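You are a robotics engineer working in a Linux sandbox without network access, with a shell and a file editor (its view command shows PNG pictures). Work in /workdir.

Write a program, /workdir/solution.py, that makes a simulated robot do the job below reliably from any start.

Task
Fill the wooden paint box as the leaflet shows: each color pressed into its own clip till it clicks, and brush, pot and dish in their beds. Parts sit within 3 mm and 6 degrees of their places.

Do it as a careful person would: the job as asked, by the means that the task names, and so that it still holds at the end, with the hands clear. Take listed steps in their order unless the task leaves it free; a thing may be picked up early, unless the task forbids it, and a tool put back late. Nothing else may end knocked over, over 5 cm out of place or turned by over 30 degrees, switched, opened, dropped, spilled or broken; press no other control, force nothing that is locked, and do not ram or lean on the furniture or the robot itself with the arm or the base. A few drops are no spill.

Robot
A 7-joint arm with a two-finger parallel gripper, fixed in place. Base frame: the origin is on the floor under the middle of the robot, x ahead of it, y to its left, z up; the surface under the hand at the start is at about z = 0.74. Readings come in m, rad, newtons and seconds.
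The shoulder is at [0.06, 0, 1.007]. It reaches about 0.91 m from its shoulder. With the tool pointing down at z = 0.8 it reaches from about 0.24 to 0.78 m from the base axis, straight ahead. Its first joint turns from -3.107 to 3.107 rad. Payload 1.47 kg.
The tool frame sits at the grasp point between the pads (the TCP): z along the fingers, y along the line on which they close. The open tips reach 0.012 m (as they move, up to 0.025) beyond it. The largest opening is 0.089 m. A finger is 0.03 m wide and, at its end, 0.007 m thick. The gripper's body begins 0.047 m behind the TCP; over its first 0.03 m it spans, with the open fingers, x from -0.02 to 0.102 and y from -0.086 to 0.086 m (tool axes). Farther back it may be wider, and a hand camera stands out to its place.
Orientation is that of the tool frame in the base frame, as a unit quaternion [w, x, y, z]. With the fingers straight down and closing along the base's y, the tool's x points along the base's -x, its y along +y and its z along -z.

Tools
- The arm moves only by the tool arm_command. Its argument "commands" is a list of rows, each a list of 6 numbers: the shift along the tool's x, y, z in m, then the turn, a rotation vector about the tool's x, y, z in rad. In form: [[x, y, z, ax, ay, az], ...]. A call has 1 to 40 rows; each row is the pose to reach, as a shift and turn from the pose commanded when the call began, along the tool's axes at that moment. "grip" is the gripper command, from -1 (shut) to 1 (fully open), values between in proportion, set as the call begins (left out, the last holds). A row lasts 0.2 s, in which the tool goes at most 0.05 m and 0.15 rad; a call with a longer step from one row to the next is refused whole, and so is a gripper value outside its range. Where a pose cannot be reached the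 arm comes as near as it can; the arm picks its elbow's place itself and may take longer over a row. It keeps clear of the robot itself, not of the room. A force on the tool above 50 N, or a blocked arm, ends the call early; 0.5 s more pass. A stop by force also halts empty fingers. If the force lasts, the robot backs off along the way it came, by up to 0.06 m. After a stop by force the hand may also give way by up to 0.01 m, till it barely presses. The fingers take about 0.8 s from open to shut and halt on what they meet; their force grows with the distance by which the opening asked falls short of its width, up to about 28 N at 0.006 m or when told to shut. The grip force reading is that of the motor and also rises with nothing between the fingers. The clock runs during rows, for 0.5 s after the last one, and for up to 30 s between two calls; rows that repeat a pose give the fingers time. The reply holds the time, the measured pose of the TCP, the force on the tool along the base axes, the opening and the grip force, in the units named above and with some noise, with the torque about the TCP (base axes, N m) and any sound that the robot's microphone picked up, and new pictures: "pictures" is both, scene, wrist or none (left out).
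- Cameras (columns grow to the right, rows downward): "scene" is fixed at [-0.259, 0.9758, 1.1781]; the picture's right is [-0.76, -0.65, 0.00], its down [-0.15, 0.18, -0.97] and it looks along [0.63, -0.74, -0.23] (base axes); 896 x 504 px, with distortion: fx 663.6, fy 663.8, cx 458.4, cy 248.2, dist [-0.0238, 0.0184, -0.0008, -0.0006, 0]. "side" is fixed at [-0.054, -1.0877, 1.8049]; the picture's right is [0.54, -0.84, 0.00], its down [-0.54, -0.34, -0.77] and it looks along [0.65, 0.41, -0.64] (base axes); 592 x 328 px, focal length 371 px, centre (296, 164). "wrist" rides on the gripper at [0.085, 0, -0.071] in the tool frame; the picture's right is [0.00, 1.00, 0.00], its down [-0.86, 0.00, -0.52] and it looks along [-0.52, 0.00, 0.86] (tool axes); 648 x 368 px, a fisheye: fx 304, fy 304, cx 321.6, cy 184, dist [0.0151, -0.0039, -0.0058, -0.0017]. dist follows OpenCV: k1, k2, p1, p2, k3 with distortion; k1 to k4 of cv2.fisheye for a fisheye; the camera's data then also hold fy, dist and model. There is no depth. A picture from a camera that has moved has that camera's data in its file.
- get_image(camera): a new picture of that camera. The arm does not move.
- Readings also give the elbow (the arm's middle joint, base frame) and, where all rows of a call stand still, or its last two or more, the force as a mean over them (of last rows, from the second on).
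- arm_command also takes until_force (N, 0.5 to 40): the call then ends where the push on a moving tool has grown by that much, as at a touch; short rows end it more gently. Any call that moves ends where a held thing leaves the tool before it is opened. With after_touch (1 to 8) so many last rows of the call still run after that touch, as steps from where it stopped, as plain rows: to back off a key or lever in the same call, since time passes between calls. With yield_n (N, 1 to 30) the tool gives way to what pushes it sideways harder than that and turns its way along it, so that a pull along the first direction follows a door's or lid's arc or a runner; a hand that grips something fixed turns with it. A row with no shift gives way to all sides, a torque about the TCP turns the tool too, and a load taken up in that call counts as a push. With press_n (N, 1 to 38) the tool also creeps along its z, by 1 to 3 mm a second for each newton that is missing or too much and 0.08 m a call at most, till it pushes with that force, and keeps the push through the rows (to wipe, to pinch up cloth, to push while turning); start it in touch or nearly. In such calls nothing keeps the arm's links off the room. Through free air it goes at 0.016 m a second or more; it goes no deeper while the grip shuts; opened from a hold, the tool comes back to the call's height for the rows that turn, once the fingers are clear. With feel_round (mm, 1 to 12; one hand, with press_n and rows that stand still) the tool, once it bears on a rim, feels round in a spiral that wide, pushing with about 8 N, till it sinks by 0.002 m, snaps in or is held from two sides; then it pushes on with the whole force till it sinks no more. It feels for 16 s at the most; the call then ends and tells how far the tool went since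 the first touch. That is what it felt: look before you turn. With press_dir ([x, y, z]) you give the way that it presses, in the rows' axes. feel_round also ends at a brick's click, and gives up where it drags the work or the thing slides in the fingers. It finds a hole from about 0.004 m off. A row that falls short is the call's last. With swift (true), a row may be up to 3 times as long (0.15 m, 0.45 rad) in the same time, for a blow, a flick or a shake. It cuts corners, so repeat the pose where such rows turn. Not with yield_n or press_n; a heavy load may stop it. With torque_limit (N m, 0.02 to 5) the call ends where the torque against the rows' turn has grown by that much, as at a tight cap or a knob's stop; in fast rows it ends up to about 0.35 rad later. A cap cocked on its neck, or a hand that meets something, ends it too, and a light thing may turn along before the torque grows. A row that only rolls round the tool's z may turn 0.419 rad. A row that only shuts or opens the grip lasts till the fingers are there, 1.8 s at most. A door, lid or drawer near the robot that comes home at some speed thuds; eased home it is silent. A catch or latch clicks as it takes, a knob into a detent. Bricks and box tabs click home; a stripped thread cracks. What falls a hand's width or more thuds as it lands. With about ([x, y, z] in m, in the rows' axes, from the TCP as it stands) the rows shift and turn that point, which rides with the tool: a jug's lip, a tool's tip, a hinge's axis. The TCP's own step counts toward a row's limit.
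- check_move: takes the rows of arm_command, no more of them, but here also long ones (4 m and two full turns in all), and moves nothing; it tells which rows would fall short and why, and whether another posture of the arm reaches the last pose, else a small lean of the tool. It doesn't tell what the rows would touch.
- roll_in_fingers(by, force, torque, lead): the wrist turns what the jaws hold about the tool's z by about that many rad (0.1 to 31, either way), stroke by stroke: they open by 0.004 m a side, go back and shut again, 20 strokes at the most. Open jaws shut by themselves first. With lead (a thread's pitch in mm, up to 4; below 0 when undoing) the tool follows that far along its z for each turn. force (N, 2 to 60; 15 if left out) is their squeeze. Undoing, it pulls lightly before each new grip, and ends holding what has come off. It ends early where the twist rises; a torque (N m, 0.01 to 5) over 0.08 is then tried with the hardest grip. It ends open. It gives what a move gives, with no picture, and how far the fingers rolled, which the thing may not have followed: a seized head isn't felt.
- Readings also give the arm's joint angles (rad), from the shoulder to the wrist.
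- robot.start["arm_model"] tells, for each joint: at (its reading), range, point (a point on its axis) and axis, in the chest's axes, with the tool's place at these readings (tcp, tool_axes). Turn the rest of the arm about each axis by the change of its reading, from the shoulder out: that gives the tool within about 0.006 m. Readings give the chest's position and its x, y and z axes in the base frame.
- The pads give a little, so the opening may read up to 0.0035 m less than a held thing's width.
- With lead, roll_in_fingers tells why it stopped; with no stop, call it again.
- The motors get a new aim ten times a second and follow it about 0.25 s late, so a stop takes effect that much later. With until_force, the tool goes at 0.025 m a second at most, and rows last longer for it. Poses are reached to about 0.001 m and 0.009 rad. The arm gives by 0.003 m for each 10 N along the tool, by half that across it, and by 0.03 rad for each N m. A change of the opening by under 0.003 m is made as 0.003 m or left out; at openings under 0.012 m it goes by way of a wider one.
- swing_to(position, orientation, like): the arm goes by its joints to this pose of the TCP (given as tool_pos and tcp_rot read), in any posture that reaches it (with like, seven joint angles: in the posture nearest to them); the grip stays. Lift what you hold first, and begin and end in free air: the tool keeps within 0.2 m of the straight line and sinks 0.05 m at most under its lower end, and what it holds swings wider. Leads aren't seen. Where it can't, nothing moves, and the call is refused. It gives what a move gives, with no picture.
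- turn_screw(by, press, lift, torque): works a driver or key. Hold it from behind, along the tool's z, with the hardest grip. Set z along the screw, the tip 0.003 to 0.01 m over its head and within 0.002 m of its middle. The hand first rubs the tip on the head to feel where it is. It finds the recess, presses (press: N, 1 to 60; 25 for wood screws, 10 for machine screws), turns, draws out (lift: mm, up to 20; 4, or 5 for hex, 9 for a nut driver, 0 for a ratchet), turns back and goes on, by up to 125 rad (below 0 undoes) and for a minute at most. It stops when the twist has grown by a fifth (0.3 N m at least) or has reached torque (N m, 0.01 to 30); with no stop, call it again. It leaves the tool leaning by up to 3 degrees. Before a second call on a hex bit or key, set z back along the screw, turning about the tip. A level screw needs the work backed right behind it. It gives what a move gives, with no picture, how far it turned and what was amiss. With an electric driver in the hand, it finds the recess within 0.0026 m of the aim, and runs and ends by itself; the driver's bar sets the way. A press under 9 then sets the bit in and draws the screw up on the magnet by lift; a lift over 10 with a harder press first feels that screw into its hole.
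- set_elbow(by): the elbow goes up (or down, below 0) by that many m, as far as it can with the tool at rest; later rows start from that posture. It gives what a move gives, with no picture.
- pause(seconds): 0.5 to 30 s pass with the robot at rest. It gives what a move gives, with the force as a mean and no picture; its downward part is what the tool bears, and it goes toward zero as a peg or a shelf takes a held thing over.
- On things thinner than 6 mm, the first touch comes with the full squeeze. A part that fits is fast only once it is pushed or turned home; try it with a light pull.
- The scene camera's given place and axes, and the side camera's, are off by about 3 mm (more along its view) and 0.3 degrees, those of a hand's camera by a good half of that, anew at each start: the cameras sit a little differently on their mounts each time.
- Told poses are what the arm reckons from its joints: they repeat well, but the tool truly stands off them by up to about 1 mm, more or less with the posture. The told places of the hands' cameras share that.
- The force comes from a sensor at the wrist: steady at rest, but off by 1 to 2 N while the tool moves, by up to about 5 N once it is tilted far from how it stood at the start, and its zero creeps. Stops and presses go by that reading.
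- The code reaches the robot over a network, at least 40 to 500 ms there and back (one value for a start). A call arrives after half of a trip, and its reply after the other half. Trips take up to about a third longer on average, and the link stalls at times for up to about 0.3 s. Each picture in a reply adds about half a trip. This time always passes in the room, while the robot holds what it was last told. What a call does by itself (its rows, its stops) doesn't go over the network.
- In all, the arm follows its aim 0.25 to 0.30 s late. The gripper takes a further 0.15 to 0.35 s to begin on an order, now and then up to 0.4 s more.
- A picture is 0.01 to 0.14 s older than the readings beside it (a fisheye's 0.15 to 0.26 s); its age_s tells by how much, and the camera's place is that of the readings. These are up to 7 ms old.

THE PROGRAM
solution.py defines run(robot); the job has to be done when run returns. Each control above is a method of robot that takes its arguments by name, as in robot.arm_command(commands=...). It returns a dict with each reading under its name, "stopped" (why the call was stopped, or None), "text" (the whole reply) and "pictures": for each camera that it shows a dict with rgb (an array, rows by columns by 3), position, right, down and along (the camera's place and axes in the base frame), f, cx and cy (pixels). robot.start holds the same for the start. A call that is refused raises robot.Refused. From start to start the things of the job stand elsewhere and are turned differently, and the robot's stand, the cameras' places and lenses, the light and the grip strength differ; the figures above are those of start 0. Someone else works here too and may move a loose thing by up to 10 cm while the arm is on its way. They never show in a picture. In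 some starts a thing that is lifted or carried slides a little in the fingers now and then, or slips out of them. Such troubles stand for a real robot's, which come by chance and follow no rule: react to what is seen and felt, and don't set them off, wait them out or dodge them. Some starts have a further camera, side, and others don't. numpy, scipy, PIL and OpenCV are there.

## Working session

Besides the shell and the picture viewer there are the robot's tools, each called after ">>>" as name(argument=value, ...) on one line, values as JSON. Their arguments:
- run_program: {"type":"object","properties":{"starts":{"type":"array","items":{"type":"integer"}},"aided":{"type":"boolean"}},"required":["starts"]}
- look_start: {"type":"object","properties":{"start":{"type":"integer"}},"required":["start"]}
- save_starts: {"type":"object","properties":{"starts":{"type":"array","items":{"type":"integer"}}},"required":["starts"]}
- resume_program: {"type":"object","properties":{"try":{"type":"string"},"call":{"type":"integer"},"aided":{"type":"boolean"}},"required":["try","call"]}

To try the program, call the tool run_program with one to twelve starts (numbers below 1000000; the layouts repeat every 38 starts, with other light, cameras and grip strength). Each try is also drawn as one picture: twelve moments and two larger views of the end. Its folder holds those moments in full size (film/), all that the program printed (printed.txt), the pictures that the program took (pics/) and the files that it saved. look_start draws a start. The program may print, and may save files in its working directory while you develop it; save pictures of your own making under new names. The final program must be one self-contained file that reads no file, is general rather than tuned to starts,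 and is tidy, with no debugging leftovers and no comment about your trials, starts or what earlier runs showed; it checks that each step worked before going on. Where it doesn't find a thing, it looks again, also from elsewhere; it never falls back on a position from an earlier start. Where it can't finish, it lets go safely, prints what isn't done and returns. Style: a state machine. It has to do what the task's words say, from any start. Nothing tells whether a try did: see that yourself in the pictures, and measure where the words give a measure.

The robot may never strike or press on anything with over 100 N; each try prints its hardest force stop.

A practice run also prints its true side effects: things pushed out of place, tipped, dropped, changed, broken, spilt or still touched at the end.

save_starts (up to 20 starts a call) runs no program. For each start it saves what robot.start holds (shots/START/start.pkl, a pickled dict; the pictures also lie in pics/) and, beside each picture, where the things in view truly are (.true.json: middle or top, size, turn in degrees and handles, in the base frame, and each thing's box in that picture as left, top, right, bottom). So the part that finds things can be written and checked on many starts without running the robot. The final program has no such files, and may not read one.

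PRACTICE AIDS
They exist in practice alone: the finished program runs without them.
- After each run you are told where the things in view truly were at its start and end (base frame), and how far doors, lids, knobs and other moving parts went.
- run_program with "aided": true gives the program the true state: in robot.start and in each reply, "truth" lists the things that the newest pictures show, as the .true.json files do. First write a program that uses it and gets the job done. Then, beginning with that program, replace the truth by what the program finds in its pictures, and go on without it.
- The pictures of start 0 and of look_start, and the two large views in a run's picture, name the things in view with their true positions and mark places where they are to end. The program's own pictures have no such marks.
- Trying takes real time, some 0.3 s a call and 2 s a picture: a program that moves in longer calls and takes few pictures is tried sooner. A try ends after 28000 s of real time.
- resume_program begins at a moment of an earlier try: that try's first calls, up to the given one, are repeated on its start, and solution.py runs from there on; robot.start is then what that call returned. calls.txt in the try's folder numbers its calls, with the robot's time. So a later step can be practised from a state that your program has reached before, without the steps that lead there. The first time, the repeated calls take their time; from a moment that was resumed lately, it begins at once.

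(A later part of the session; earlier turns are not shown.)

```bash
cd /workdir; sed -n 1,420p solution.py
```

```text
"""Fill the watercolor box as its leaflet shows, using the wrist camera, touch and hearing."""
import contextlib
import functools
import itertools
from collections import Counter
from dataclasses import dataclass, field

import cv2
import numpy as np
from numpy.lib.stride_tricks import sliding_window_view
from scipy.optimize import linear_sum_assignment
from scipy.spatial.transform import Rotation

# The kit, in metres. The box frame has its origin under the middle of the box,
# x along the box toward the ring beds, y toward the leaflet and z up.
FAR_ROW = ("white", "yellow", "orange", "red", "pink", "purple")
NEAR_ROW = ("blue", "teal", "green", "brown", "grey", "black")
COLORS = FAR_ROW + NEAR_ROW
LEAFLET_ORDER = COLORS + ("brush", "dish", "pot")
PLACES = {name: (-0.096 + 0.025 * (i % 6), 0.029 if i < 6 else -0.029) for i, name in enumerate(COLORS)}
PLACES.update(brush=(-0.0315, 0.0), dish=(0.080, -0.029), pot=(0.080, 0.030))
HALF_SIZES = {"pan": np.array([0.011, 0.016, 0.008]), "brush": np.array([0.076, 0.006, 0.006]),
              "dish": np.array([0.024, 0.024, 0.010]), "pot": np.array([0.019, 0.019, 0.017])}
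PAINT_HALF = np.array([0.0097, 0.0147, 0.0075])
BRUSH_BAND, BRUSH_FACET = (0.0195, 0.032), 0.0052
# A paint's tint: log red / green, log blue / green, and log brightness against the pan's white rim.
TINTS = {"white": (0, 0, 0.17), "yellow": (0.15, -1.6, -0.1), "orange": (0.55, -1.0, -0.2), "red": (1.4, -0.1, -0.55),
         "pink": (0.5, 0.25, 0), "purple": (0.6, 0.95, -0.4), "blue": (-0.7, 0.65, -0.4), "teal": (-1.3, 0, -0.4),
         "green": (-0.85, -0.65, -0.5), "brown": (0.45, -0.5, -0.75), "grey": (0, 0.05, -0.2), "black": (0, 0.05, -1.3)}
BOX_HALF = np.array([0.123, 0.070])
BOX_HEIGHT, BOX_WALL, BOX_FLOOR, CLIP_TOP = 0.020, 0.008, 0.012, 0.017
MAT_HALF, MAT_THICKNESS, MAT_FROM_BOX = np.array([0.38, 0.18]), 0.009, 0.075
REST_PLACES, REST_HALF = ((-0.280, 0.045), (-0.180, 0.045)), np.array([0.005, 0.020, 0.008])
LEAFLET_HALF, LEAFLET_LEAN = np.array([0.21, 0.15]), np.radians(31)
ROUGH_TABLE_HEIGHT = 0.74
FALLEN = np.radians(55)

# The robot.
SHOULDER = np.array([0.06, 0.0, 1.007])
UPPER_ARM, FOREARM, FOREARM_SKEW = 0.298, 0.351, 0.22
WRIST_BACK, WRIST_SIDE, WRIST_REACH = 0.247, 0.076, 0.640
CAMERA_PLACE, CAMERA_AXIS = np.array([0.085, 0.0, -0.071]), np.array([-0.52, 0.0, 0.854])
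FULL_OPENING = 0.089
DOWN_STIFFNESS, SIDE_STIFFNESS = 2400, 6700
TOUCH_FORCE = 5.0
MAX_TWIST = np.radians(155)
UP = np.array([0.0, 0.0, 1.0])


# ---------------------------------------------------------------- poses

def unit(vector):
    return vector / (np.linalg.norm(vector, axis=-1, keepdims=True) + 1e-12)


def wrap(angle):
    return (angle + np.pi) % (2 * np.pi) - np.pi


def turn(rotvec):
    return Rotation.from_rotvec(np.array(rotvec, float)).as_matrix()


def rotvec_of(axes):
    return Rotation.from_matrix(np.array(axes)).as_rotvec()


def make_pose(position=(0, 0, 0), axes=np.eye(3)):
    """A 4 x 4 pose, or a stack of them."""
    position, axes = np.asarray(position, float), np.asarray(axes, float)
    pose = np.zeros(np.broadcast_shapes(position.shape[:-1], axes.shape[:-2]) + (4, 4))
    pose[..., :3, :3], pose[..., :3, 3], pose[..., 3, 3] = axes, position, 1
    return pose


def apply(pose, points):
    return points @ np.swapaxes(pose[..., :3, :3], -1, -2) + pose[..., None, :3, 3]


def shifted(pose, shift):
    return make_pose(pose[..., :3, 3] + shift, pose[..., :3, :3])


def turned_about(pose, point, rotvec):
    spin = turn(rotvec)
    return make_pose(point + spin @ (pose[:3, 3] - point), spin @ pose[:3, :3])


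def level(heading):
    return np.array([np.cos(heading), np.sin(heading), 0.0])


def heading_of(vector):
    return np.arctan2(vector[1], vector[0])


def azimuth(point):
    return heading_of(point - SHOULDER)


def angle_between(a, b):
    return np.arccos(np.clip(np.sum(unit(a) * unit(b), axis=-1), -1, 1))


def swing(start, end):
    """The shortest turn, as a rotation vector, from one direction to another."""
    return unit(np.cross(start, end)) * angle_between(start, end)


def pointing_down(heading):
    """Tool axes with the fingers down and the camera standing out toward this heading."""
    return np.column_stack([level(heading), level(heading - np.pi / 2), -UP])


def lean_and_twist(tool):
    """The tool's lean from straight down, and the camera's heading off the outward direction."""
    lean = swing(-UP, tool[:3, 2])
    return lean, wrap(heading_of(turn(-lean) @ tool[:3, 0]) - azimuth(tool[:3, 3]))


def twist_allowed(tool):
    return abs(lean_and_twist(tool)[1]) < MAX_TWIST


def tip_reach(opening):
    """How far the finger tips stand out beyond the TCP; their linkage swings as they close."""
    return np.sqrt(0.055 ** 2 - (opening / 2 - 0.009) ** 2) - 0.0295


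def block_points(low, high, spacing):
    """Points on the surface of an upright block."""
    ticks = [np.linspace(a, b, max(2, int(np.ceil(abs(b - a) / spacing)) + 1)) for a, b in zip(low, high)]
    grid = np.array(list(itertools.product(*ticks)))
    return grid[(np.isclose(grid, low) | np.isclose(grid, high)).any(axis=1)]


def finger_blocks(opening):
    """Tip, shank and linkage of both fingers, as (low, high) corners in the tool frame."""
    pad, tip = opening / 2, tip_reach(opening)
    parts = [((-0.015, pad, tip - 0.008), (0.015, pad + 0.007, tip)),
             ((-0.015, pad, tip - 0.040), (0.015, pad + 0.0115, tip - 0.008)),
             ((-0.017, pad - 0.003, tip - 0.058), (0.017, pad + 0.024, tip - 0.040)),
             ((-0.020, pad - 0.003, tip - 0.090), (0.020, pad + 0.042, tip - 0.055))]
    return [(np.array(low) * (1, side, 1), np.array(high) * (1, side, 1)) for side in (1, -1) for low, high in parts]


@functools.lru_cache(64)
def fingertip_points(opening):
    blocks = finger_blocks(opening)
    return np.vstack([block_points(*blocks[i], 0.0075) for i in (0, 1, 4, 5)])


@functools.lru_cache(64)
def hand_points(opening):
    """Points on the linkage, palm, camera and wrist."""
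    blocks = finger_blocks(opening)
    return np.vstack([block_points(*blocks[i], 0.025) for i in (2, 3, 6, 7)]
                     + [block_points((0.04, -0.025, -0.11), (0.102, 0.025, -0.047), 0.025),
                        block_points((-0.04, -0.055, -0.16), (0.04, 0.055, -0.07), 0.045),
                        block_points((-0.05, -0.05, -0.30), (0.05, 0.05, -0.16), 0.05)])


def wrist_centre(tools):
    along = tools[..., :3, 2]
    bend = tools[..., :3, 3] - WRIST_BACK * along
    inward = SHOULDER - bend
    return bend + WRIST_SIDE * unit(inward - np.sum(inward * along, -1, keepdims=True) * along)


def reachable(tools, least_bend=0.3):
    """Which tool poses the arm reaches with its elbow up and its wrist bent inward, well short of straight."""
    wrist, along = wrist_centre(tools) - SHOULDER, tools[..., :3, 2]
    stretch = np.linalg.norm(wrist, axis=-1)
    outward = unit((tools[..., :3, 3] - SHOULDER) * (1, 1, 0))
    droop = np.arccos(np.clip((stretch ** 2 + FOREARM ** 2 - UPPER_ARM ** 2) / (2 * stretch * FOREARM), -1, 1))
    forearm_lean = np.arccos(-wrist[..., 2] / stretch) - droop - FOREARM_SKEW
    bend = forearm_lean - np.arctan2(np.sum(along * outward, -1), -along[..., 2])
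    return (stretch < WRIST_REACH) & (np.sum(wrist * outward, -1) > 0.12) & (bend > least_bend)


def line_between(start, goal, step=0.045, spin=0.13):
    """Tool poses from start to goal that never twist the wrist through its stop."""
    (lean_a, twist_a), (lean_b, twist_b) = lean_and_twist(start), lean_and_twist(goal)
    a, b = start[:3, 3], goal[:3, 3]
    nearest = min(np.hypot(*(a - SHOULDER)[:2]), np.hypot(*(b - SHOULDER)[:2]), 0.3)
    heading_a = azimuth(a) + twist_a
    heading_b = azimuth(b) + twist_b

    def at(share):
        offset = a + share * (b - a) - SHOULDER
        offset[:2] *= max(1.0, nearest / np.hypot(*offset[:2]))
        lean = turn(lean_a + share * (lean_b - lean_a))
        return make_pose(SHOULDER + offset, lean @ pointing_down(heading_a + share * (heading_b - heading_a)))

    angle = np.hypot(heading_b - heading_a, np.linalg.norm(lean_b - lean_a))
    length = np.linalg.norm(np.diff([at(s)[:3, 3] for s in np.linspace(0, 1, 9)], axis=0), axis=1).max() * 8
    count = int(max(1, np.ceil(length / step), np.ceil(angle * 1.1 / spin)))
    return [at(k / count) for k in range(1, count + 1)]


class Setback(Exception):
    """A step did not work; the state machine decides how to go on."""


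# ---------------------------------------------------------------- the wrist camera

WHITE, BLUE, PURPLE = np.eye(3)
ANY_CONTRAST = np.zeros(3)


@dataclass
class Camera:
    """What has been learned about the wrist camera: how it sits on its mount, and its color cast."""
    mount: np.ndarray = field(default_factory=lambda: np.eye(4))
    gains: np.ndarray = field(default_factory=lambda: np.ones(3, np.float32))


class View:
    """A wrist picture with its fisheye model, the tool's pose and a mask of what the fingers leave free."""

    def __init__(self, picture, tool, opening, camera):
        self.tool, self.camera = tool, camera
        self.focal = np.array([picture["f"], picture.get("fy", picture["f"])])
        self.centre = np.array([picture["cx"], picture["cy"]])
        self.bend = np.r_[picture["dist"][::-1], 1]
        told_axes = Rotation.from_matrix(np.column_stack([picture[k] for k in ("right", "down", "along")]))
        self.told = make_pose(picture["position"], told_axes.as_matrix())
        self.image = cv2.GaussianBlur(picture["rgb"].astype(np.float32), (0, 0), 0.7)
        self.free = self.free_pixels(opening)

    @property
    def pose(self):
        return self.told @ self.camera.mount

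    @property
    def position(self):
        return self.pose[:3, 3]

    def project(self, points):
        pose = self.pose
        local = (points - pose[:3, 3]) @ pose[:3, :3]
        radius = np.hypot(local[..., 0], local[..., 1]) + 1e-12
        angle = np.arctan2(radius, local[..., 2])
        bent = angle * np.polyval(self.bend, np.minimum(angle, 1.3) ** 2)
        return self.centre + self.focal * local[..., :2] * (bent / radius)[..., None]

    def free_pixels(self, opening):
        rows, columns = np.indices(self.image.shape[:2])
        free = (np.hypot(columns - self.centre[0], rows - self.centre[1]) < 1.02 * self.focal[0]).astype(np.uint8)
        free[:2] = free[-2:] = free[:, :2] = free[:, -2:] = 0
        for low, high in finger_blocks(opening):
            outline = self.project(apply(self.tool, block_points(low, high, 0.02)))
            cv2.fillConvexPoly(free, cv2.convexHull(outline.round().astype(np.int32)), 0)
        return cv2.erode(free, np.ones((3, 3), np.uint8))

    def sees(self, pixels):
        return read_at(self.free, pixels, cv2.INTER_NEAREST) > 0

    def colors(self, pixels):
        return read_at(self.image, pixels) * self.camera.gains

    def trace(self, pose, outline):
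        """The samples of an outline that face the camera, their pixels, and their normals, as long as they look."""
        eye = (self.position - pose[:3, 3]) @ pose[:3, :3] - outline[:, 0]
        own, beyond = np.sum(outline[:, 2:4] * eye[:, None], axis=-1).T
        better_lit = (outline[:, 4] @ WHITE > 0) & ((outline[:, 2] - outline[:, 3]) @ pose[2, :3] > 0.45)
        crease = ~outline[:, 4].any(axis=1) & (own > beyond) & (np.sum(outline[:, 2] * outline[:, 3], axis=1) < 0.5)
        samples = outline[(own > 0) & ((beyond <= 0) | better_lit | crease)]
        pixels = self.project(apply(pose, samples[:, 0]))
        steps = self.project(apply(pose, samples[:, 0] + samples[:, 1])) - pixels
        return samples, pixels, steps[:, ::-1] * (1, -1)

    def steps_across(self, pixels, normals, cues, width=1.2):
        """How much each cue rises across these pixels, and how bright it is there."""
        ahead, behind = (self.colors(pixels + side * width * unit(normals)) for side in (1, -1))
        rise = np.sum((cues_of(ahead) - cues_of(behind)) * cues, axis=-1)
        if not cues.any():
            rise = np.abs(ahead - behind).mean(axis=-1)
        return rise, (ahead + behind) @ np.full(3, 1 / 6) + 20


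def cues_of(colors):
    """How white, how blue and how purple these colors are."""
    red, green, blue = np.moveaxis(colors, -1, 0)
    least, most = np.minimum(np.minimum(red, green), blue), np.maximum(np.maximum(red, green), blue)
    return np.stack([least - 0.5 * (most - least), blue - red, blue - green], axis=-1)


def read_at(image, pixels, method=cv2.INTER_LINEAR):
    """The image's values at any array of (column, row) places; zero outside it."""
    flat = pixels.reshape(-1, 2)
    padded = np.zeros((len(flat) // 256 + 1, 256, 2), np.float32)
    padded.reshape(-1, 2)[:len(flat)] = flat
    values = cv2.remap(image, padded, None, method).reshape((-1,) + image.shape[2:])
    return values[:len(flat)].reshape(pixels.shape[:-1] + image.shape[2:])


# ---------------------------------------------------------------- outlines, and fitting them to pictures
# An outline is an array of samples: point, step along the edge, normal of the edge's own face, normal of the
# face beyond it, and the cue that is stronger on the own face. A sample shows where only its own face is seen.

def edge(start, end, own, beyond, cue, spacing=0.004):
    count = max(1, round(np.linalg.norm(end - start) / spacing))
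    points = start + (np.arange(count)[:, None] + 0.5) / count * (end - start)
    return np.stack(np.broadcast_arrays(points, (end - start) / count, own, beyond, cue), axis=1)


def rectangle(half, height):
    return np.array([[x * half[0], y * half[1], height] for x, y in ((1, 1), (-1, 1), (-1, -1), (1, -1))])


def circle(radius, height, count=32):
    return np.array([radius * level(2 * np.pi * (k + 0.5) / count) for k in range(count)]) + height * UP


def sides(corners):
    """Start, end and outward normal of each side of a level polygon."""
    ends = np.roll(corners, -1, axis=0)
    return list(zip(corners, ends, unit(np.cross(ends - corners, UP))))


def patch(corners, cue, spacing=0.004):
    """The border of a region on a top face."""
    return np.vstack([edge(a, b, UP, -UP, cue, spacing) for a, b, _ in sides(corners)])


def prism(corners, depth, cue):
    """The silhouette of a solid that reaches down from this top face."""
    walls, down, edges = sides(corners), -depth * UP, []
    for (_, _, before), (a, b, wall) in zip(walls[-1:] + walls, walls):
        for start, end, left, right in ((a, b, UP, wall), (a + down, b + down, wall, -UP), (a + down, a, before, wall)):
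            edges += [edge(start, end, left, right, cue), edge(end, start, right, left, cue)]
    return np.vstack(edges)


def turned_outline(outline, rotvec):
    return np.concatenate([outline[:, :4] @ turn(rotvec).T, outline[:, 4:]], axis=1)


def rim_and_bottom(radius, height, width):
    disc = patch(circle(radius, height), WHITE)
    return np.vstack([disc, patch(circle(radius - width, height), -WHITE), turned_outline(disc, (np.pi, 0, 0))])


def cup(kind):
    radius, _, height = HALF_SIZES[kind]
    return np.vstack([prism(circle(radius, height), 2 * height, ANY_CONTRAST),
                      patch(circle(radius - 0.003, height), ANY_CONTRAST)])


def brush_outline():
    length, radius = HALF_SIZES["brush"][0], 0.0062
    body = prism(circle(radius, length, 16), 2 * length, WHITE)
    body[body[:, 0, 2] < BRUSH_BAND[1], 4] = -WHITE
    body[body[:, 0, 2] < BRUSH_BAND[0], 4] = BLUE
    band = [edge(a, b, wall, -wall, cue) for place, cue in zip(BRUSH_BAND, (-BLUE, WHITE))
            for a, b, wall in sides(circle(radius, place, 16))]
    return turned_outline(np.vstack([body] + band), (0, np.pi / 2, 0))


def box_outline():
    inner, rounded_top = BOX_HALF - BOX_WALL, BOX_HEIGHT - 0.0013
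    return np.vstack([edge(a, b, UP, out, -WHITE) for a, b, out in sides(rectangle(BOX_HALF, rounded_top))]
                     + [edge(b, a, UP, -out, -WHITE) for a, b, out in sides(rectangle(inner, rounded_top))]
                     + [edge(b, a, -out, out, -WHITE) for a, b, out in sides(rectangle(inner, BOX_FLOOR))])


PAINTS = {"pan": patch(rectangle(PAINT_HALF, PAINT_HALF[2]), -WHITE),
          "white": patch(rectangle(PAINT_HALF - 0.0004, PAINT_HALF[2]), WHITE)}
OUTLINES = {"blank": prism(rectangle(HALF_SIZES["pan"], 0.008), 0.016, WHITE), "brush": brush_outline(),
            "dish": rim_and_bottom(0.024, 0.010, 0.003), "pot": rim_and_bottom(0.019, 0.0165, 0.0026),
            "box": box_outline(), "mat": patch(rectangle(MAT_HALF, 0), PURPLE, 0.015)}
SHAPES = {"pan": prism(rectangle(HALF_SIZES["pan"], 0.008), 0.016, ANY_CONTRAST),
          "dish": cup("dish"), "pot": cup("pot")}
OUTLINES.update({look: np.vstack([OUTLINES["blank"], paint]) for look, paint in PAINTS.items()})
BRUSH_MARKS = OUTLINES["brush"][np.abs(OUTLINES["brush"][:, 1, 0]) < 1e-9]
WHOLE_SHAPE = 0.78


def support(views, pose, outline, shifts=np.zeros((1, 3)), slack=0.6):
    """For each shift of the pose: the length of outline that the pictures confirm, and the length in view (pixels)."""
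    confirmed, shown = np.zeros((2, len(shifts)))
    for view in views:
        samples, pixels, normals = view.trace(pose, outline)
        pixels = pixels + (view.project(pose[:3, 3] + shifts) - view.project(pose[:3, 3]))[:, None]
        tried = pixels + np.array([-slack, slack])[:, None, None, None] * unit(normals)
        rise, brightness = view.steps_across(tried, normals, samples[:, 4], 1.2)
        lengths = view.sees(pixels) * np.linalg.norm(normals, axis=1)
        confirmed += np.sum(lengths * np.tanh(np.maximum(rise / brightness, 0).max(axis=0) / 0.12), axis=1)
        shown += lengths.sum(axis=1)
    return confirmed, shown


def merit(confirmed, shown):
    return confirmed - 0.45 * shown


def edge_offsets(view, samples, pixels, normals, reach):
    """How far along its normal the picture's edge lies from each sample, and how much that is to be trusted."""
    ticks = np.arange(-reach - 0.5, reach + 0.6, 0.5)
    across = unit(normals)
    lines = pixels + ticks[:, None, None] * across
    strips = lines + np.array([-0.3, 0, 0.3])[:, None, None, None] * normals[:, ::-1] * (1, -1)
    rise, brightness = (value.mean(axis=0) for value in view.steps_across(strips, normals, samples[:, 4], 0.75))
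    peaks = (rise[1:-1] >= rise[:-2]) & (rise[1:-1] > rise[2:])
    best = 1 + np.argmax(peaks * rise[1:-1] / (1 + (ticks[1:-1, None] / reach) ** 2), axis=0)
    each = np.arange(len(pixels))
    before, top, after = (rise[best + k, each] for k in (-1, 0, 1))
    offsets = ticks[best] + 0.25 * np.clip((after - before) / np.maximum(2 * top - before - after, 1e-6), -1, 1)
    trust = np.tanh(np.maximum(top, 0) / brightness[best, each] / 0.08) ** 2 * peaks[best - 1, each]
    return offsets, trust * view.sees(lines[best, each]) * view.sees(pixels)


def adjust(place, spreads, views, outline, reaches):
    """Finds the values, each within about its spread of zero, for which place(values, view) fits the pictures."""
    spreads = np.asarray(spreads, float)
    values, nudges = np.zeros(len(spreads)), np.eye(len(spreads)) * 0.01
    for reach in reaches:
        found = []
        for view in views:
```

>>> run_program(starts=[883755,869317,524558,399734,629827,385390,497083,263954,317868,129975,180082,466878])

```text
start 883755: the program ran to its end; ended at 1546 s after 586 calls; force stops 0; side effects: none; picture: runs/030_start883755/film.png
truly, at the start (base frame, m): water pot middle [0.725, -0.028, 0.766], turned -62.0 degrees; mixing dish middle [0.714, -0.292, 0.759], turned 94.0 degrees; water brush middle [0.667, 0.372, 0.755], turned 124.0 degrees; white paint pan middle [0.432, 0.082, 0.757], turned -27.0 degrees; yellow paint pan middle [0.419, 0.333, 0.753], turned 92.0 degrees; orange paint pan middle [0.57, -0.29, 0.757], turned 116.0 degrees; red paint pan middle [0.44, 0.384, 0.757], turned 112.0 degrees; pink paint pan middle [0.541, 0.411, 0.757], turned 32.0 degrees; purple paint pan middle [0.736, -0.108, 0.757], turned -51.0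 degrees; blue paint pan middle [0.746, 0.098, 0.757], turned -32.0 degrees; teal paint pan middle [0.397, -0.036, 0.748], turned -82.0 degrees; green paint pan middle [0.511, -0.291, 0.757], turned 2.0 degrees; brown paint pan middle [0.416, 0.238, 0.753], turned 84.0 degrees; grey paint pan middle [0.527, -0.229, 0.757], turned -171.0 degrees; black paint pan middle [0.502, 0.209, 0.757], turned 154.0 degrees; wooden paint box middle [0.535, 0.05, 0.759], turned -90.0 degrees
truly, at the end (base frame, m): water pot middle [0.567, -0.031, 0.778], turned -64.0 degrees; mixing dish middle [0.507, -0.031, 0.771], turned 150.0 degrees; water brush middle [0.535, 0.08, 0.767], turned -89.0 degrees; white paint pan middle [0.564, 0.145, 0.769], turned 91.0 degrees; yellow paint pan middle [0.565, 0.12, 0.769], turned -90.0 degrees; orange paint pan middle [0.565, 0.095, 0.769], turned 91.0 degrees; red paint pan middle [0.565, 0.07, 0.769], turned 90.0 degrees; pink paint pan middle [0.565, 0.045, 0.769], turned -90.0 degrees; purple paint pan middle [0.565, 0.02, 0.769], turned -90.0 degrees; blue paint pan middle [0.506, 0.144, 0.769], turned 90.0 degrees; teal paint pan middle [0.507, 0.119, 0.769], turned 90.0 degrees; green paint pan middle [0.507, 0.094, 0.769], turned 90.0 degrees; brown paint pan middle [0.507, 0.069, 0.769], turned -89.0 degrees; grey paint pan middle [0.507, 0.044, 0.769], turned -90.0 degrees; black paint pan middle [0.507, 0.019, 0.769], turned -90.0 degrees; wooden paint box middle [0.536, 0.048, 0.759], turned -90.0 degrees
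carry, teal: it has slid in the fingers
carry, green: it has slid in the fingers
carry, green: the arm did not get there (stopped in row 3: the held thing left the tool; the commanded pose is now the measured one)
green slipped out of the fingers
carry, brown: it has slid in the fingers
carry, grey: the arm did not get there (stopped in row 14: the held thing left the tool; the commanded pose is now the measured one)
grey slipped out of the fingers
The box is filled.

start 869317: the program ran to its end; ended at 1348 s after 541 calls; force stops 0; side effects: none; picture: runs/030_start869317/film.png
truly, at the start (base frame, m): water pot middle [0.724, 0.079, 0.766], turned -167.0 degrees; mixing dish middle [0.685, 0.002, 0.759], turned 40.0 degrees; water brush middle [0.693, 0.535, 0.755], turned 132.0 degrees; white paint pan middle [0.54, -0.047, 0.757], turned 67.0 degrees; yellow paint pan middle [0.548, 0.607, 0.757], turned 89.0 degrees; orange paint pan middle [0.431, 0.123, 0.757], turned -173.0 degrees; red paint pan middle [0.318, 0.437, 0.748], turned 33.0 degrees; pink paint pan middle [0.401, 0.239, 0.748], turned -142.0 degrees; purple paint pan middle [0.679, 0.347, 0.757], turned 139.0 degrees; blue paint pan middle [0.69, 0.19, 0.757], turned -89.0 degrees; teal paint pan middle [0.529, 0.045, 0.757], turned 83.0 degrees; green paint pan middle [0.422, -0.022, 0.754], turned -72.0 degrees; brown paint pan middle [0.522, 0.492, 0.757], turned -113.0 degrees; grey paint pan middle [0.358, -0.088, 0.748], turned 100.0 degrees; black paint pan middle [0.458, 0.414, 0.757], turned -29.0 degrees; wooden paint box middle [0.535, 0.25, 0.759], turned -90.0 degrees
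truly, at the end (base frame, m): water pot middle [0.567, 0.171, 0.778], turned -168.0 degrees; mixing dish middle [0.509, 0.172, 0.771], turned 40.0 degrees; water brush middle [0.537, 0.284, 0.767], turned -90.0 degrees; white paint pan middle [0.566, 0.347, 0.769], turned 90.0 degrees; yellow paint pan middle [0.566, 0.322, 0.769], turned 90.0 degrees; orange paint pan middle [0.566, 0.297, 0.769], turned 90.0 degrees; red paint pan middle [0.566, 0.272, 0.769], turned -90.0 degrees; pink paint pan middle [0.566, 0.247, 0.769], turned 90.0 degrees; purple paint pan middle [0.566, 0.222, 0.769], turned 90.0 degrees; blue paint pan middle [0.508, 0.347, 0.769], turned -90.0 degrees; teal paint pan middle [0.508, 0.322, 0.769], turned 90.0 degrees; green paint pan middle [0.508, 0.297, 0.769], turned -90.0 degrees; brown paint pan middle [0.508, 0.272, 0.769], turned 90.0 degrees; grey paint pan middle [0.508, 0.247, 0.769], turned 90.0 degrees; black paint pan middle [0.508, 0.222, 0.769], turned -90.0 degrees; wooden paint box middle [0.537, 0.251, 0.759], turned -90.0 degrees
carry, red: it has slid in the fingers
insert, red: it does not go in
carry, pink: it has slid in the fingers
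carry, brown: it has slid in the fingers
The box is filled.

start 524558: the program ran to its end; ended at 1276 s after 491 calls; force stops 0; side effects: none; picture: runs/030_start524558/film.png
truly, at the start (base frame, m): water pot middle [0.686, 0.144, 0.766], turned 144.0 degrees; mixing dish middle [0.657, -0.264, 0.759], turned 48.0 degrees; water brush middle [0.712, 0.351, 0.755], turned -77.0 degrees; white paint pan middle [0.441, -0.086, 0.757], turned -35.0 degrees; yellow paint pan middle [0.538, 0.357, 0.757], turned -19.0 degrees; orange paint pan middle [0.41, 0.025, 0.751], turned -47.0 degrees; red paint pan middle [0.512, 0.462, 0.757], turned 160.0 degrees; pink paint pan middle [0.266, 0.263, 0.748], turned 128.0 degrees; purple paint pan middle [0.725, -0.082, 0.757], turned -21.0 degrees; blue paint pan middle [0.634, 0.258, 0.757], turned -115.0 degrees; teal paint pan middle [0.361, 0.061, 0.748], turned -58.0 degrees; green paint pan middle [0.344, -0.055, 0.748], turned 165.0 degrees; brown paint pan middle [0.431, 0.182, 0.757], turned -138.0 degrees; grey paint pan middle [0.46, -0.234, 0.757], turned -114.0 degrees; black paint pan middle [0.433, 0.299, 0.757], turned 77.0 degrees; wooden paint box middle [0.535, 0.1, 0.759], turned -90.0 degrees
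truly, at the end (base frame, m): water pot middle [0.568, 0.021, 0.778], turned 125.0 degrees; mixing dish middle [0.508, 0.021, 0.771], turned 78.0 degrees; water brush middle [0.538, 0.131, 0.767], turned -90.0 degrees; white paint pan middle [0.568, 0.197, 0.769], turned -90.0 degrees; yellow paint pan middle [0.567, 0.172, 0.769], turned -90.0 degrees; orange paint pan middle [0.567, 0.147, 0.769], turned -90.0 degrees; red paint pan middle [0.567, 0.122, 0.769], turned 90.0 degrees; pink paint pan middle [0.567, 0.097, 0.769], turned 90.0 degrees; purple paint pan middle [0.567, 0.072, 0.769], turned -90.0 degrees; blue paint pan middle [0.51, 0.197, 0.769], turned -90.0 degrees; teal paint pan middle [0.509, 0.172, 0.769], turned -90.0 degrees; green paint pan middle [0.509, 0.147, 0.769], turned 90.0 degrees; brown paint pan middle [0.509, 0.122, 0.769], turned 90.0 degrees; grey paint pan middle [0.509, 0.097, 0.769], turned -90.0 degrees; black paint pan middle [0.509, 0.072, 0.769], turned 90.0 degrees; wooden paint box middle [0.538, 0.101, 0.759], turned -90.0 degrees
inspect, orange: it is no longer where it was
The box is filled.

start 399734: the program ran to its end; ended at 1131 s after 469 calls; force stops 0; side effects: none; picture: runs/030_start399734/film.png
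truly, at the start (base frame, m): water pot middle [0.741, 0.076, 0.766], turned -166.0 degrees; mixing dish middle [0.66, -0.095, 0.759], turned 109.0 degrees; water brush middle [0.66, 0.556, 0.755], turned -158.0 degrees; white paint pan middle [0.463, -0.084, 0.757], turned 12.0 degrees; yellow paint pan middle [0.415, 0.48, 0.748], turned -179.0 degrees; orange paint pan middle [0.329, 0.169, 0.748], turned 132.0 degrees; red paint pan middle [0.303, 0.513, 0.748], turned 16.0 degrees; pink paint pan middle [0.511, 0.62, 0.757], turned 3.0 degrees; purple paint pan middle [0.654, 0.261, 0.757], turned 177.0 degrees; blue paint pan middle [0.69, 0.196, 0.757], turned 61.0 degrees; teal paint pan middle [0.425, 0.233, 0.756], turned 106.0 degrees; green paint pan middle [0.394, 0.035, 0.748], turned 149.0 degrees; brown paint pan middle [0.53, 0.48, 0.757], turned 22.0 degrees; grey paint pan middle [0.42, -0.034, 0.754], turned 97.0 degrees; black paint pan middle [0.421, 0.29, 0.754], turned -127.0 degrees; wooden paint box middle [0.535, 0.25, 0.759], turned -90.0 degrees
truly, at the end (base frame, m): water pot middle [0.567, 0.171, 0.778], turned -167.0 degrees; mixing dish middle [0.508, 0.172, 0.771], turned 124.0 degrees; water brush middle [0.538, 0.283, 0.767], turned -90.0 degrees; white paint pan middle [0.567, 0.347, 0.769], turned -90.0 degrees; yellow paint pan middle [0.567, 0.322, 0.769], turned -90.0 degrees; orange paint pan middle [0.567, 0.297, 0.769], turned 90.0 degrees; red paint pan middle [0.566, 0.272, 0.769], turned -90.0 degrees; pink paint pan middle [0.566, 0.247, 0.769], turned -90.0 degrees; purple paint pan middle [0.566, 0.222, 0.769], turned 90.0 degrees; blue paint pan middle [0.509, 0.348, 0.769], turned 90.0 degrees; teal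 paint pan middle [0.509, 0.323, 0.769], turned 90.0 degrees; green paint pan middle [0.509, 0.298, 0.769], turned 90.0 degrees; brown paint pan middle [0.508, 0.273, 0.769], turned -90.0 degrees; grey paint pan middle [0.508, 0.248, 0.769], turned 90.0 degrees; black paint pan middle [0.508, 0.223, 0.769], turned 90.0 degrees; wooden paint box middle [0.537, 0.252, 0.759], turned -90.0 degrees
The box is filled.

start 629827: the program ran to its end; ended at 1166 s after 424 calls; force stops 0; side effects: none; picture: runs/030_start629827/film.png
truly, at the start (base frame, m): water pot middle [0.718, 0.113, 0.766], turned -63.0 degrees; mixing dish middle [0.642, -0.307, 0.759], turned 106.0 degrees; water brush middle [0.681, 0.308, 0.755], turned -172.0 degrees; white paint pan middle [0.431, -0.233, 0.757], turned 48.0 degrees; yellow paint pan middle [0.501, 0.381, 0.757], turned 33.0 degrees; orange paint pan middle [0.367, 0.014, 0.748], turned 1.0 degrees; red paint pan middle [0.382, 0.105, 0.748], turned 35.0 degrees; pink paint pan middle [0.551, 0.323, 0.757], turned 65.0 degrees; purple paint pan middle [0.719, -0.044, 0.757], turned 52.0 degrees; blue paint pan middle [0.708, 0.045, 0.757], turned 26.0 degrees; teal paint pan middle [0.457, -0.101, 0.757], turned 87.0 degrees; green paint pan middle [0.432, -0.309, 0.757], turned 174.0 degrees; brown paint pan middle [0.572, 0.451, 0.751], turned 20.0 degrees; grey paint pan middle [0.344, -0.039, 0.748], turned -34.0 degrees; black paint pan middle [0.574, 0.384, 0.757], turned 130.0 degrees; wooden paint box middle [0.535, 0.05, 0.759], turned -90.0 degrees
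truly, at the end (base frame, m): water pot middle [0.565, -0.03, 0.778], turned -78.0 degrees; mixing dish middle [0.507, -0.031, 0.771], turned 137.0 degrees; water brush middle [0.534, 0.081, 0.767], turned -89.0 degrees; white paint pan middle [0.562, 0.146, 0.769], turned 91.0 degrees; yellow paint pan middle [0.563, 0.121, 0.769], turned -90.0 degrees; orange paint pan middle [0.563, 0.096, 0.769], turned -89.0 degrees; red paint pan middle [0.563, 0.071, 0.769], turned -89.0 degrees; pink paint pan middle [0.564, 0.046, 0.769], turned 91.0 degrees; purple paint pan middle [0.564, 0.021, 0.769], turned 91.0 degrees; blue paint pan middle [0.504, 0.145, 0.769], turned -90.0 degrees; teal paint pan middle [0.505, 0.12, 0.769], turned 91.0 degrees; green paint pan middle [0.505, 0.095, 0.769], turned -89.0 degrees; brown paint pan middle [0.505, 0.07, 0.769], turned -89.0 degrees; grey paint pan middle [0.506, 0.045, 0.769], turned -89.0 degrees; black paint pan middle [0.506, 0.02, 0.769], turned 91.0 degrees; wooden paint box middle [0.535, 0.05, 0.759], turned -89.0 degrees
carry, red: it has slid in the fingers
The box is filled.

start 385390: the program ran to its end; ended at 1216 s after 479 calls; force stops 0; side effects: none; picture: runs/030_start385390/film.png
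truly, at the start (base frame, m): water pot middle [0.665, -0.267, 0.766], turned 46.0 degrees; mixing dish middle [0.7, -0.493, 0.759], turned 134.0 degrees; water brush middle [0.699, -0.001, 0.755], turned -68.0 degrees; white paint pan middle [0.333, -0.255, 0.748], turned 161.0 degrees; yellow paint pan middle [0.43, -0.09, 0.757], turned -163.0 degrees; orange paint pan middle [0.492, -0.64, 0.753], turned 57.0 degrees; red paint pan middle [0.571, 0.097, 0.757], turned -165.0 degrees; pink paint pan middle [0.52, 0.027, 0.757], turned -133.0 degrees; purple paint pan middle [0.664, -0.14, 0.757], turned -145.0 degrees; blue paint pan middle [0.726, -0.193, 0.757], turned -23.0 degrees; teal paint pan middle [0.46, -0.425, 0.757], turned -33.0 degrees; green paint pan middle [0.342, -0.469, 0.748], turned 79.0 degrees; brown paint pan middle [0.52, 0.083, 0.757], turned -37.0 degrees; grey paint pan middle [0.544, -0.465, 0.757], turned -133.0 degrees; black paint pan middle [0.41, 0.002, 0.752], turned 44.0 degrees; wooden paint box middle [0.535, -0.25, 0.759], turned -90.0 degrees
truly, at the end (base frame, m): water pot middle [0.566, -0.331, 0.778], turned 74.0 degrees; mixing dish middle [0.508, -0.33, 0.771], turned 121.0 degrees; water brush middle [0.537, -0.219, 0.767], turned -90.0 degrees; white paint pan middle [0.567, -0.155, 0.769], turned 90.0 degrees; yellow paint pan middle [0.566, -0.18, 0.769], turned -90.0 degrees; orange paint pan middle [0.566, -0.205, 0.769], turned -90.0 degrees; red paint pan middle [0.566, -0.23, 0.769], turned 90.0 degrees; pink paint pan middle [0.566, -0.255, 0.769], turned -90.0 degrees; purple paint pan middle [0.566, -0.28, 0.769], turned -90.0 degrees; blue paint pan middle [0.509, -0.155, 0.769], turned -90.0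 degrees; teal paint pan middle [0.508, -0.18, 0.769], turned -90.0 degrees; green paint pan middle [0.508, -0.205, 0.769], turned 90.0 degrees; brown paint pan middle [0.508, -0.23, 0.769], turned -90.0 degrees; grey paint pan middle [0.508, -0.255, 0.769], turned -90.0 degrees; black paint pan middle [0.508, -0.28, 0.769], turned 90.0 degrees; wooden paint box middle [0.537, -0.251, 0.759], turned -90.0 degrees
inspect, blue: it is no longer where it was
The box is filled.

start 497083: the program ran to its end; ended at 1301 s after 516 calls; force stops 0; side effects: none; picture: runs/030_start497083/film.png
truly, at the start (base frame, m): water pot middle [0.697, 0.225, 0.766], turned -125.0 degrees; mixing dish middle [0.64, -0.207, 0.759], turned 163.0 degrees; water brush middle [0.721, 0.407, 0.755], turned 168.0 degrees; white paint pan middle [0.435, -0.078, 0.748], turned -118.0 degrees; yellow paint pan middle [0.474, 0.14, 0.755], turned -115.0 degrees; orange paint pan middle [0.568, -0.063, 0.757], turned 88.0 degrees; red paint pan middle [0.402, 0.357, 0.748], turned -116.0 degrees; pink paint pan middle [0.6, 0.486, 0.757], turned 108.0 degrees; purple paint pan middle [0.757, -0.007, 0.757], turned 25.0 degrees; blue paint pan middle [0.695, 0.165, 0.757], turned 60.0 degrees; teal paint pan middle [0.496, -0.015, 0.757], turned 92.0 degrees; green paint pan middle [0.411, 0.164, 0.748], turned 76.0 degrees; brown paint pan middle [0.589, 0.36, 0.757], turned -73.0 degrees; grey paint pan middle [0.482, -0.174, 0.757], turned -32.0 degrees; black paint pan middle [0.471, 0.467, 0.754], turned -104.0 degrees; wooden paint box middle [0.585, 0.15, 0.759], turned -90.0 degrees
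truly, at the end (base frame, m): water pot middle [0.618, 0.071, 0.778], turned -142.0 degrees; mixing dish middle [0.559, 0.071, 0.771], turned 179.0 degrees; water brush middle [0.588, 0.184, 0.767], turned -90.0 degrees; white paint pan middle [0.618, 0.247, 0.769], turned -90.0 degrees; yellow paint pan middle [0.618, 0.222, 0.769], turned 90.0 degrees; orange paint pan middle [0.617, 0.197, 0.769], turned 90.0 degrees; red paint pan middle [0.617, 0.172, 0.769], turned 90.0 degrees; pink paint pan middle [0.617, 0.147, 0.769], turned 90.0 degrees; purple paint pan middle [0.617, 0.122, 0.769], turned 90.0 degrees; blue paint pan middle [0.56, 0.247, 0.769], turned -90.0 degrees; teal paint pan middle [0.56, 0.222, 0.769], turned 90.0 degrees; green paint pan middle [0.559, 0.197, 0.769], turned 90.0 degrees; brown paint pan middle [0.559, 0.172, 0.769], turned -90.0 degrees; grey paint pan middle [0.559, 0.147, 0.769], turned -90.0 degrees; black paint pan middle [0.559, 0.122, 0.769], turned 90.0 degrees; wooden paint box middle [0.588, 0.151, 0.759], turned -90.0 degrees
carry, white: the arm did not get there (stopped in row 11: the held thing left the tool; the commanded pose is now the measured one)
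white slipped out of the fingers
The box is filled.

start 263954: the program ran to its end; ended at 1150 s after 459 calls; force stops 0; side effects: none; picture: runs/030_start263954/film.png
truly, at the start (base frame, m): water pot middle [0.686, 0.144, 0.766], turned 144.0 degrees; mixing dish middle [0.657, -0.264, 0.759], turned 48.0 degrees; water brush middle [0.712, 0.351, 0.755], turned -77.0 degrees; white paint pan middle [0.441, -0.086, 0.757], turned -35.0 degrees; yellow paint pan middle [0.538, 0.357, 0.757], turned -19.0 degrees; orange paint pan middle [0.41, 0.025, 0.751], turned -47.0 degrees; red paint pan middle [0.512, 0.462, 0.757], turned 160.0 degrees; pink paint pan middle [0.266, 0.263, 0.748], turned 128.0 degrees; purple paint pan middle [0.725, -0.082, 0.757], turned -21.0 degrees; blue paint pan middle [0.634, 0.258, 0.757], turned -115.0 degrees; teal paint pan middle [0.361, 0.061, 0.748], turned -58.0 degrees; green paint pan middle [0.344, -0.055, 0.748], turned 165.0 degrees; brown paint pan middle [0.431, 0.182, 0.757], turned -138.0 degrees; grey paint pan middle [0.46, -0.234, 0.757], turned -114.0 degrees; black paint pan middle [0.433, 0.299, 0.757], turned 77.0 degrees; wooden paint box middle [0.535, 0.1, 0.759], turned -90.0 degrees
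truly, at the end (base frame, m): water pot middle [0.567, 0.019, 0.778], turned 127.0 degrees; mixing dish middle [0.508, 0.019, 0.771], turned 79.0 degrees; water brush middle [0.537, 0.131, 0.767], turned -90.0 degrees; white paint pan middle [0.566, 0.195, 0.769], turned -90.0 degrees; yellow paint pan middle [0.566, 0.17, 0.769], turned -90.0 degrees; orange paint pan middle [0.566, 0.145, 0.769], turned -90.0 degrees; red paint pan middle [0.566, 0.12, 0.769], turned 90.0 degrees; pink paint pan middle [0.566, 0.095, 0.769], turned 90.0 degrees; purple paint pan middle [0.566, 0.07, 0.769], turned -90.0 degrees; blue paint pan middle [0.508, 0.195, 0.769], turned -90.0 degrees; teal paint pan middle [0.508, 0.17, 0.769], turned -90.0 degrees; green paint pan middle [0.508, 0.145, 0.769], turned 90.0 degrees; brown paint pan middle [0.508, 0.12, 0.769], turned 90.0 degrees; grey paint pan middle [0.508, 0.095, 0.769], turned -90.0 degrees; black paint pan middle [0.508, 0.07, 0.769], turned 90.0 degrees; wooden paint box middle [0.537, 0.099, 0.759], turned -90.0 degrees
The box is filled.

start 317868: the program ran to its end; ended at 1632 s after 592 calls; force stops 0; side effects: none; picture: runs/030_start317868/film.png
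truly, at the start (base frame, m): water pot middle [0.773, -0.016, 0.766], turned -25.0 degrees; mixing dish middle [0.734, -0.147, 0.759], turned 106.0 degrees; water brush middle [0.732, 0.44, 0.755], turned -171.0 degrees; white paint pan middle [0.542, -0.203, 0.757], turned -51.0 degrees; yellow paint pan middle [0.521, 0.261, 0.754], turned 148.0 degrees; orange paint pan middle [0.583, -0.131, 0.757], turned 128.0 degrees; red paint pan middle [0.479, 0.328, 0.748], turned 17.0 degrees; pink paint pan middle [0.674, 0.496, 0.752], turned 67.0 degrees; purple paint pan middle [0.791, 0.182, 0.757], turned 134.0 degrees; blue paint pan middle [0.771, 0.131, 0.757], turned -168.0 degrees; teal paint pan middle [0.473, 0.129, 0.748], turned -68.0 degrees; green paint pan middle [0.619, -0.258, 0.757], turned -82.0 degrees; brown paint pan middle [0.592, 0.399, 0.757], turned 152.0 degrees; grey paint pan middle [0.523, -0.15, 0.755], turned 115.0 degrees; black paint pan middle [0.671, 0.369, 0.757], turned -150.0 degrees
truly, at the end (base frame, m): water pot middle [0.667, 0.02, 0.778], turned -24.0 degrees; mixing dish middle [0.608, 0.022, 0.771], turned 121.0 degrees; water brush middle [0.638, 0.133, 0.767], turned -91.0 degrees; white paint pan middle [0.667, 0.197, 0.769], turned -90.0 degrees; yellow paint pan middle [0.667, 0.172, 0.769], turned 90.0 degrees; orange paint pan middle [0.667, 0.147, 0.769], turned -90.0 degrees; red paint pan middle [0.667, 0.122, 0.769], turned -90.0 degrees; pink paint pan middle [0.667, 0.097, 0.769], turned -90.0 degrees; purple paint pan middle [0.666, 0.072, 0.769], turned 89.0 degrees; blue paint pan middle [0.609, 0.197, 0.769], turned 89.0 degrees; teal paint pan middle [0.609, 0.172, 0.769], turned -90.0 degrees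; green paint pan middle [0.609, 0.147, 0.769], turned -90.0 degrees; brown paint pan middle [0.609, 0.122, 0.769], turned 90.0 degrees; grey paint pan middle [0.609, 0.097, 0.769], turned 90.0 degrees; black paint pan middle [0.608, 0.072, 0.769], turned 89.0 degrees; wooden paint box middle [0.638, 0.101, 0.759], turned -90.0 degrees
take, orange: the arm did not get there (stopped in row 4: the held thing left the tool; the commanded pose is now the measured one)
orange slipped out of the fingers
carry, pot: the arm did not get there (stopped in row 7: the held thing left the tool; the commanded pose is now the measured one)
pot slipped out of the fingers
The box is filled.

start 129975: the program ran to its end; ended at 1146 s after 456 calls; force stops 0; side effects: none; picture: runs/030_start129975/film.png
truly, at the start (base frame, m): water pot middle [0.718, 0.113, 0.766], turned -63.0 degrees; mixing dish middle [0.642, -0.307, 0.759], turned 106.0 degrees; water brush middle [0.681, 0.308, 0.755], turned -172.0 degrees; white paint pan middle [0.431, -0.233, 0.757], turned 48.0 degrees; yellow paint pan middle [0.501, 0.381, 0.757], turned 33.0 degrees; orange paint pan middle [0.367, 0.014, 0.748], turned 1.0 degrees; red paint pan middle [0.382, 0.105, 0.748], turned 35.0 degrees; pink paint pan middle [0.551, 0.323, 0.757], turned 65.0 degrees; purple paint pan middle [0.719, -0.044, 0.757], turned 52.0 degrees; blue paint pan middle [0.708, 0.045, 0.757], turned 26.0 degrees; teal paint pan middle [0.457, -0.101, 0.757], turned 87.0 degrees; green paint pan middle [0.432, -0.309, 0.757], turned 174.0 degrees; brown paint pan middle [0.572, 0.451, 0.751], turned 20.0 degrees; grey paint pan middle [0.344, -0.039, 0.748], turned -34.0 degrees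; black paint pan middle [0.574, 0.384, 0.757], turned 130.0 degrees
truly, at the end (base frame, m): water pot middle [0.568, -0.03, 0.778], turned -79.0 degrees; mixing dish middle [0.509, -0.029, 0.771], turned 138.0 degrees; water brush middle [0.537, 0.083, 0.767], turned -90.0 degrees; white paint pan middle [0.567, 0.147, 0.769], turned 90.0 degrees; yellow paint pan middle [0.567, 0.122, 0.769], turned -90.0 degrees; orange paint pan middle [0.567, 0.097, 0.769], turned -90.0 degrees; red paint pan middle [0.567, 0.072, 0.769], turned -90.0 degrees; pink paint pan middle [0.567, 0.047, 0.769], turned 90.0 degrees; purple paint pan middle [0.567, 0.022, 0.769], turned 90.0 degrees; blue paint pan middle [0.509, 0.147, 0.769], turned -90.0 degrees; teal paint pan middle [0.509, 0.122, 0.769], turned 90.0 degrees; green paint pan middle [0.509, 0.097, 0.769], turned -90.0 degrees; brown paint pan middle [0.509, 0.072, 0.769], turned -90.0 degrees; grey paint pan middle [0.509, 0.047, 0.769], turned -90.0 degrees; black paint pan middle [0.509, 0.022, 0.769], turned 90.0 degrees; wooden paint box middle [0.538, 0.051, 0.759], turned -90.0 degrees
inspect, purple: it is no longer where it was
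The box is filled.

start 180082: the program ran to its end; ended at 990 s after 414 calls; force stops 0; side effects: none; picture: runs/030_start180082/film.png
truly, at the start (base frame, m): water pot middle [0.71, -0.105, 0.766], turned 35.0 degrees; mixing dish middle [0.633, -0.196, 0.759], turned -48.0 degrees; water brush middle [0.672, 0.315, 0.755], turned -166.0 degrees; white paint pan middle [0.545, -0.29, 0.757], turned 100.0 degrees; yellow paint pan middle [0.44, 0.402, 0.757], turned -57.0 degrees; orange paint pan middle [0.373, 0.061, 0.748], turned -62.0 degrees; red paint pan middle [0.322, 0.236, 0.748], turned 49.0 degrees; pink paint pan middle [0.44, 0.316, 0.757], turned -21.0 degrees; purple paint pan middle [0.655, 0.133, 0.757], turned 179.0 degrees; blue paint pan middle [0.646, 0.049, 0.757], turned 173.0 degrees; teal paint pan middle [0.451, -0.243, 0.757], turned 161.0 degrees; green paint pan middle [0.431, -0.106, 0.757], turned -35.0 degrees; brown paint pan middle [0.566, 0.403, 0.757], turned -43.0 degrees; grey paint pan middle [0.35, -0.124, 0.748], turned 166.0 degrees; black paint pan middle [0.501, 0.396, 0.757], turned 140.0 degrees; wooden paint box middle [0.535, 0.05, 0.759], turned -90.0 degrees
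truly, at the end (base frame, m): water pot middle [0.568, -0.03, 0.778], turned 46.0 degrees; mixing dish middle [0.509, -0.029, 0.771], turned -33.0 degrees; water brush middle [0.538, 0.082, 0.767], turned -90.0 degrees; white paint pan middle [0.567, 0.147, 0.769], turned 90.0 degrees; yellow paint pan middle [0.567, 0.122, 0.769], turned -90.0 degrees; orange paint pan middle [0.567, 0.097, 0.769], turned -90.0 degrees; red paint pan middle [0.567, 0.072, 0.769], turned -90.0 degrees; pink paint pan middle [0.567, 0.047, 0.769], turned -90.0 degrees; purple paint pan middle [0.567, 0.022, 0.769], turned 90.0 degrees; blue paint pan middle [0.509, 0.147, 0.769], turned 90.0 degrees; teal paint pan middle [0.509, 0.122, 0.769], turned 90.0 degrees; green paint pan middle [0.509, 0.097, 0.769], turned -90.0 degrees; brown paint pan middle [0.509, 0.072, 0.769], turned -90.0 degrees; grey paint pan middle [0.509, 0.047, 0.769], turned 90.0 degrees; black paint pan middle [0.509, 0.022, 0.769], turned 90.0 degrees; wooden paint box middle [0.538, 0.051, 0.759], turned -90.0 degrees
The box is filled.

start 466878: the program ran to its end; ended at 1125 s after 475 calls; force stops 0; side effects: none; picture: runs/030_start466878/film.png
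truly, at the start (base frame, m): water pot middle [0.65, -0.08, 0.766], turned -13.0 degrees; mixing dish middle [0.721, -0.213, 0.759], turned 51.0 degrees; water brush middle [0.735, 0.376, 0.755], turned 72.0 degrees; white paint pan middle [0.473, -0.097, 0.755], turned -83.0 degrees; yellow paint pan middle [0.507, 0.255, 0.757], turned -143.0 degrees; orange paint pan middle [0.539, -0.192, 0.757], turned 26.0 degrees; red paint pan middle [0.548, 0.443, 0.757], turned -4.0 degrees; pink paint pan middle [0.618, 0.346, 0.757], turned -8.0 degrees; purple paint pan middle [0.727, 0.03, 0.757], turned 33.0 degrees; blue paint pan middle [0.75, 0.104, 0.757], turned 50.0 degrees; teal paint pan middle [0.414, -0.03, 0.748], turned -64.0 degrees; green paint pan middle [0.57, -0.12, 0.757], turned 45.0 degrees; brown paint pan middle [0.467, 0.331, 0.752], turned -176.0 degrees; grey paint pan middle [0.518, -0.27, 0.757], turned 36.0 degrees; black paint pan middle [0.48, 0.086, 0.757], turned -23.0 degrees; wooden paint box middle [0.585, 0.1, 0.759], turned -90.0 degrees
truly, at the end (base frame, m): water pot middle [0.618, 0.021, 0.778], turned -15.0 degrees; mixing dish middle [0.558, 0.021, 0.771], turned 67.0 degrees; water brush middle [0.589, 0.133, 0.767], turned -90.0 degrees; white paint pan middle [0.617, 0.197, 0.769], turned -90.0 degrees; yellow paint pan middle [0.617, 0.172, 0.769], turned 90.0 degrees; orange paint pan middle [0.617, 0.147, 0.769], turned 90.0 degrees; red paint pan middle [0.617, 0.122, 0.769], turned -90.0 degrees; pink paint pan middle [0.617, 0.097, 0.769], turned -90.0 degrees; purple paint pan middle [0.617, 0.072, 0.769], turned 90.0 degrees; blue paint pan middle [0.559, 0.197, 0.769], turned 90.0 degrees; teal paint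 pan middle [0.559, 0.172, 0.769], turned -90.0 degrees; green paint pan middle [0.559, 0.147, 0.769], turned 90.0 degrees; brown paint pan middle [0.559, 0.122, 0.769], turned 90.0 degrees; grey paint pan middle [0.559, 0.097, 0.769], turned 90.0 degrees; black paint pan middle [0.559, 0.072, 0.769], turned -90.0 degrees; wooden paint box middle [0.588, 0.101, 0.759], turned -90.0 degrees
The box is filled.
```

```bash
cd /workdir; ls runs/030_start317868 runs/030_start317868/film | head -40; cat runs/030_start317868/printed.txt; cmp clean.py solution.py && echo same
```

```text
runs/030_start317868:
calls.txt
film
film.png
pics
printed.txt
solution.py

runs/030_start317868/film:
00_0s.png
01_56s.png
02_102s.png
03_168s.png
04_238s.png
05_387s.png
06_538s.png
07_781s.png
08_914s.png
09_1131s.png
10_1327s.png
11_1632s.png
take, orange: the arm did not get there (stopped in row 4: the held thing left the tool; the commanded pose is now the measured one)
orange slipped out of the fingers
carry, pot: the arm did not get there (stopped in row 7: the held thing left the tool; the commanded pose is now the measured one)
pot slipped out of the fingers
The box is filled.
same
```

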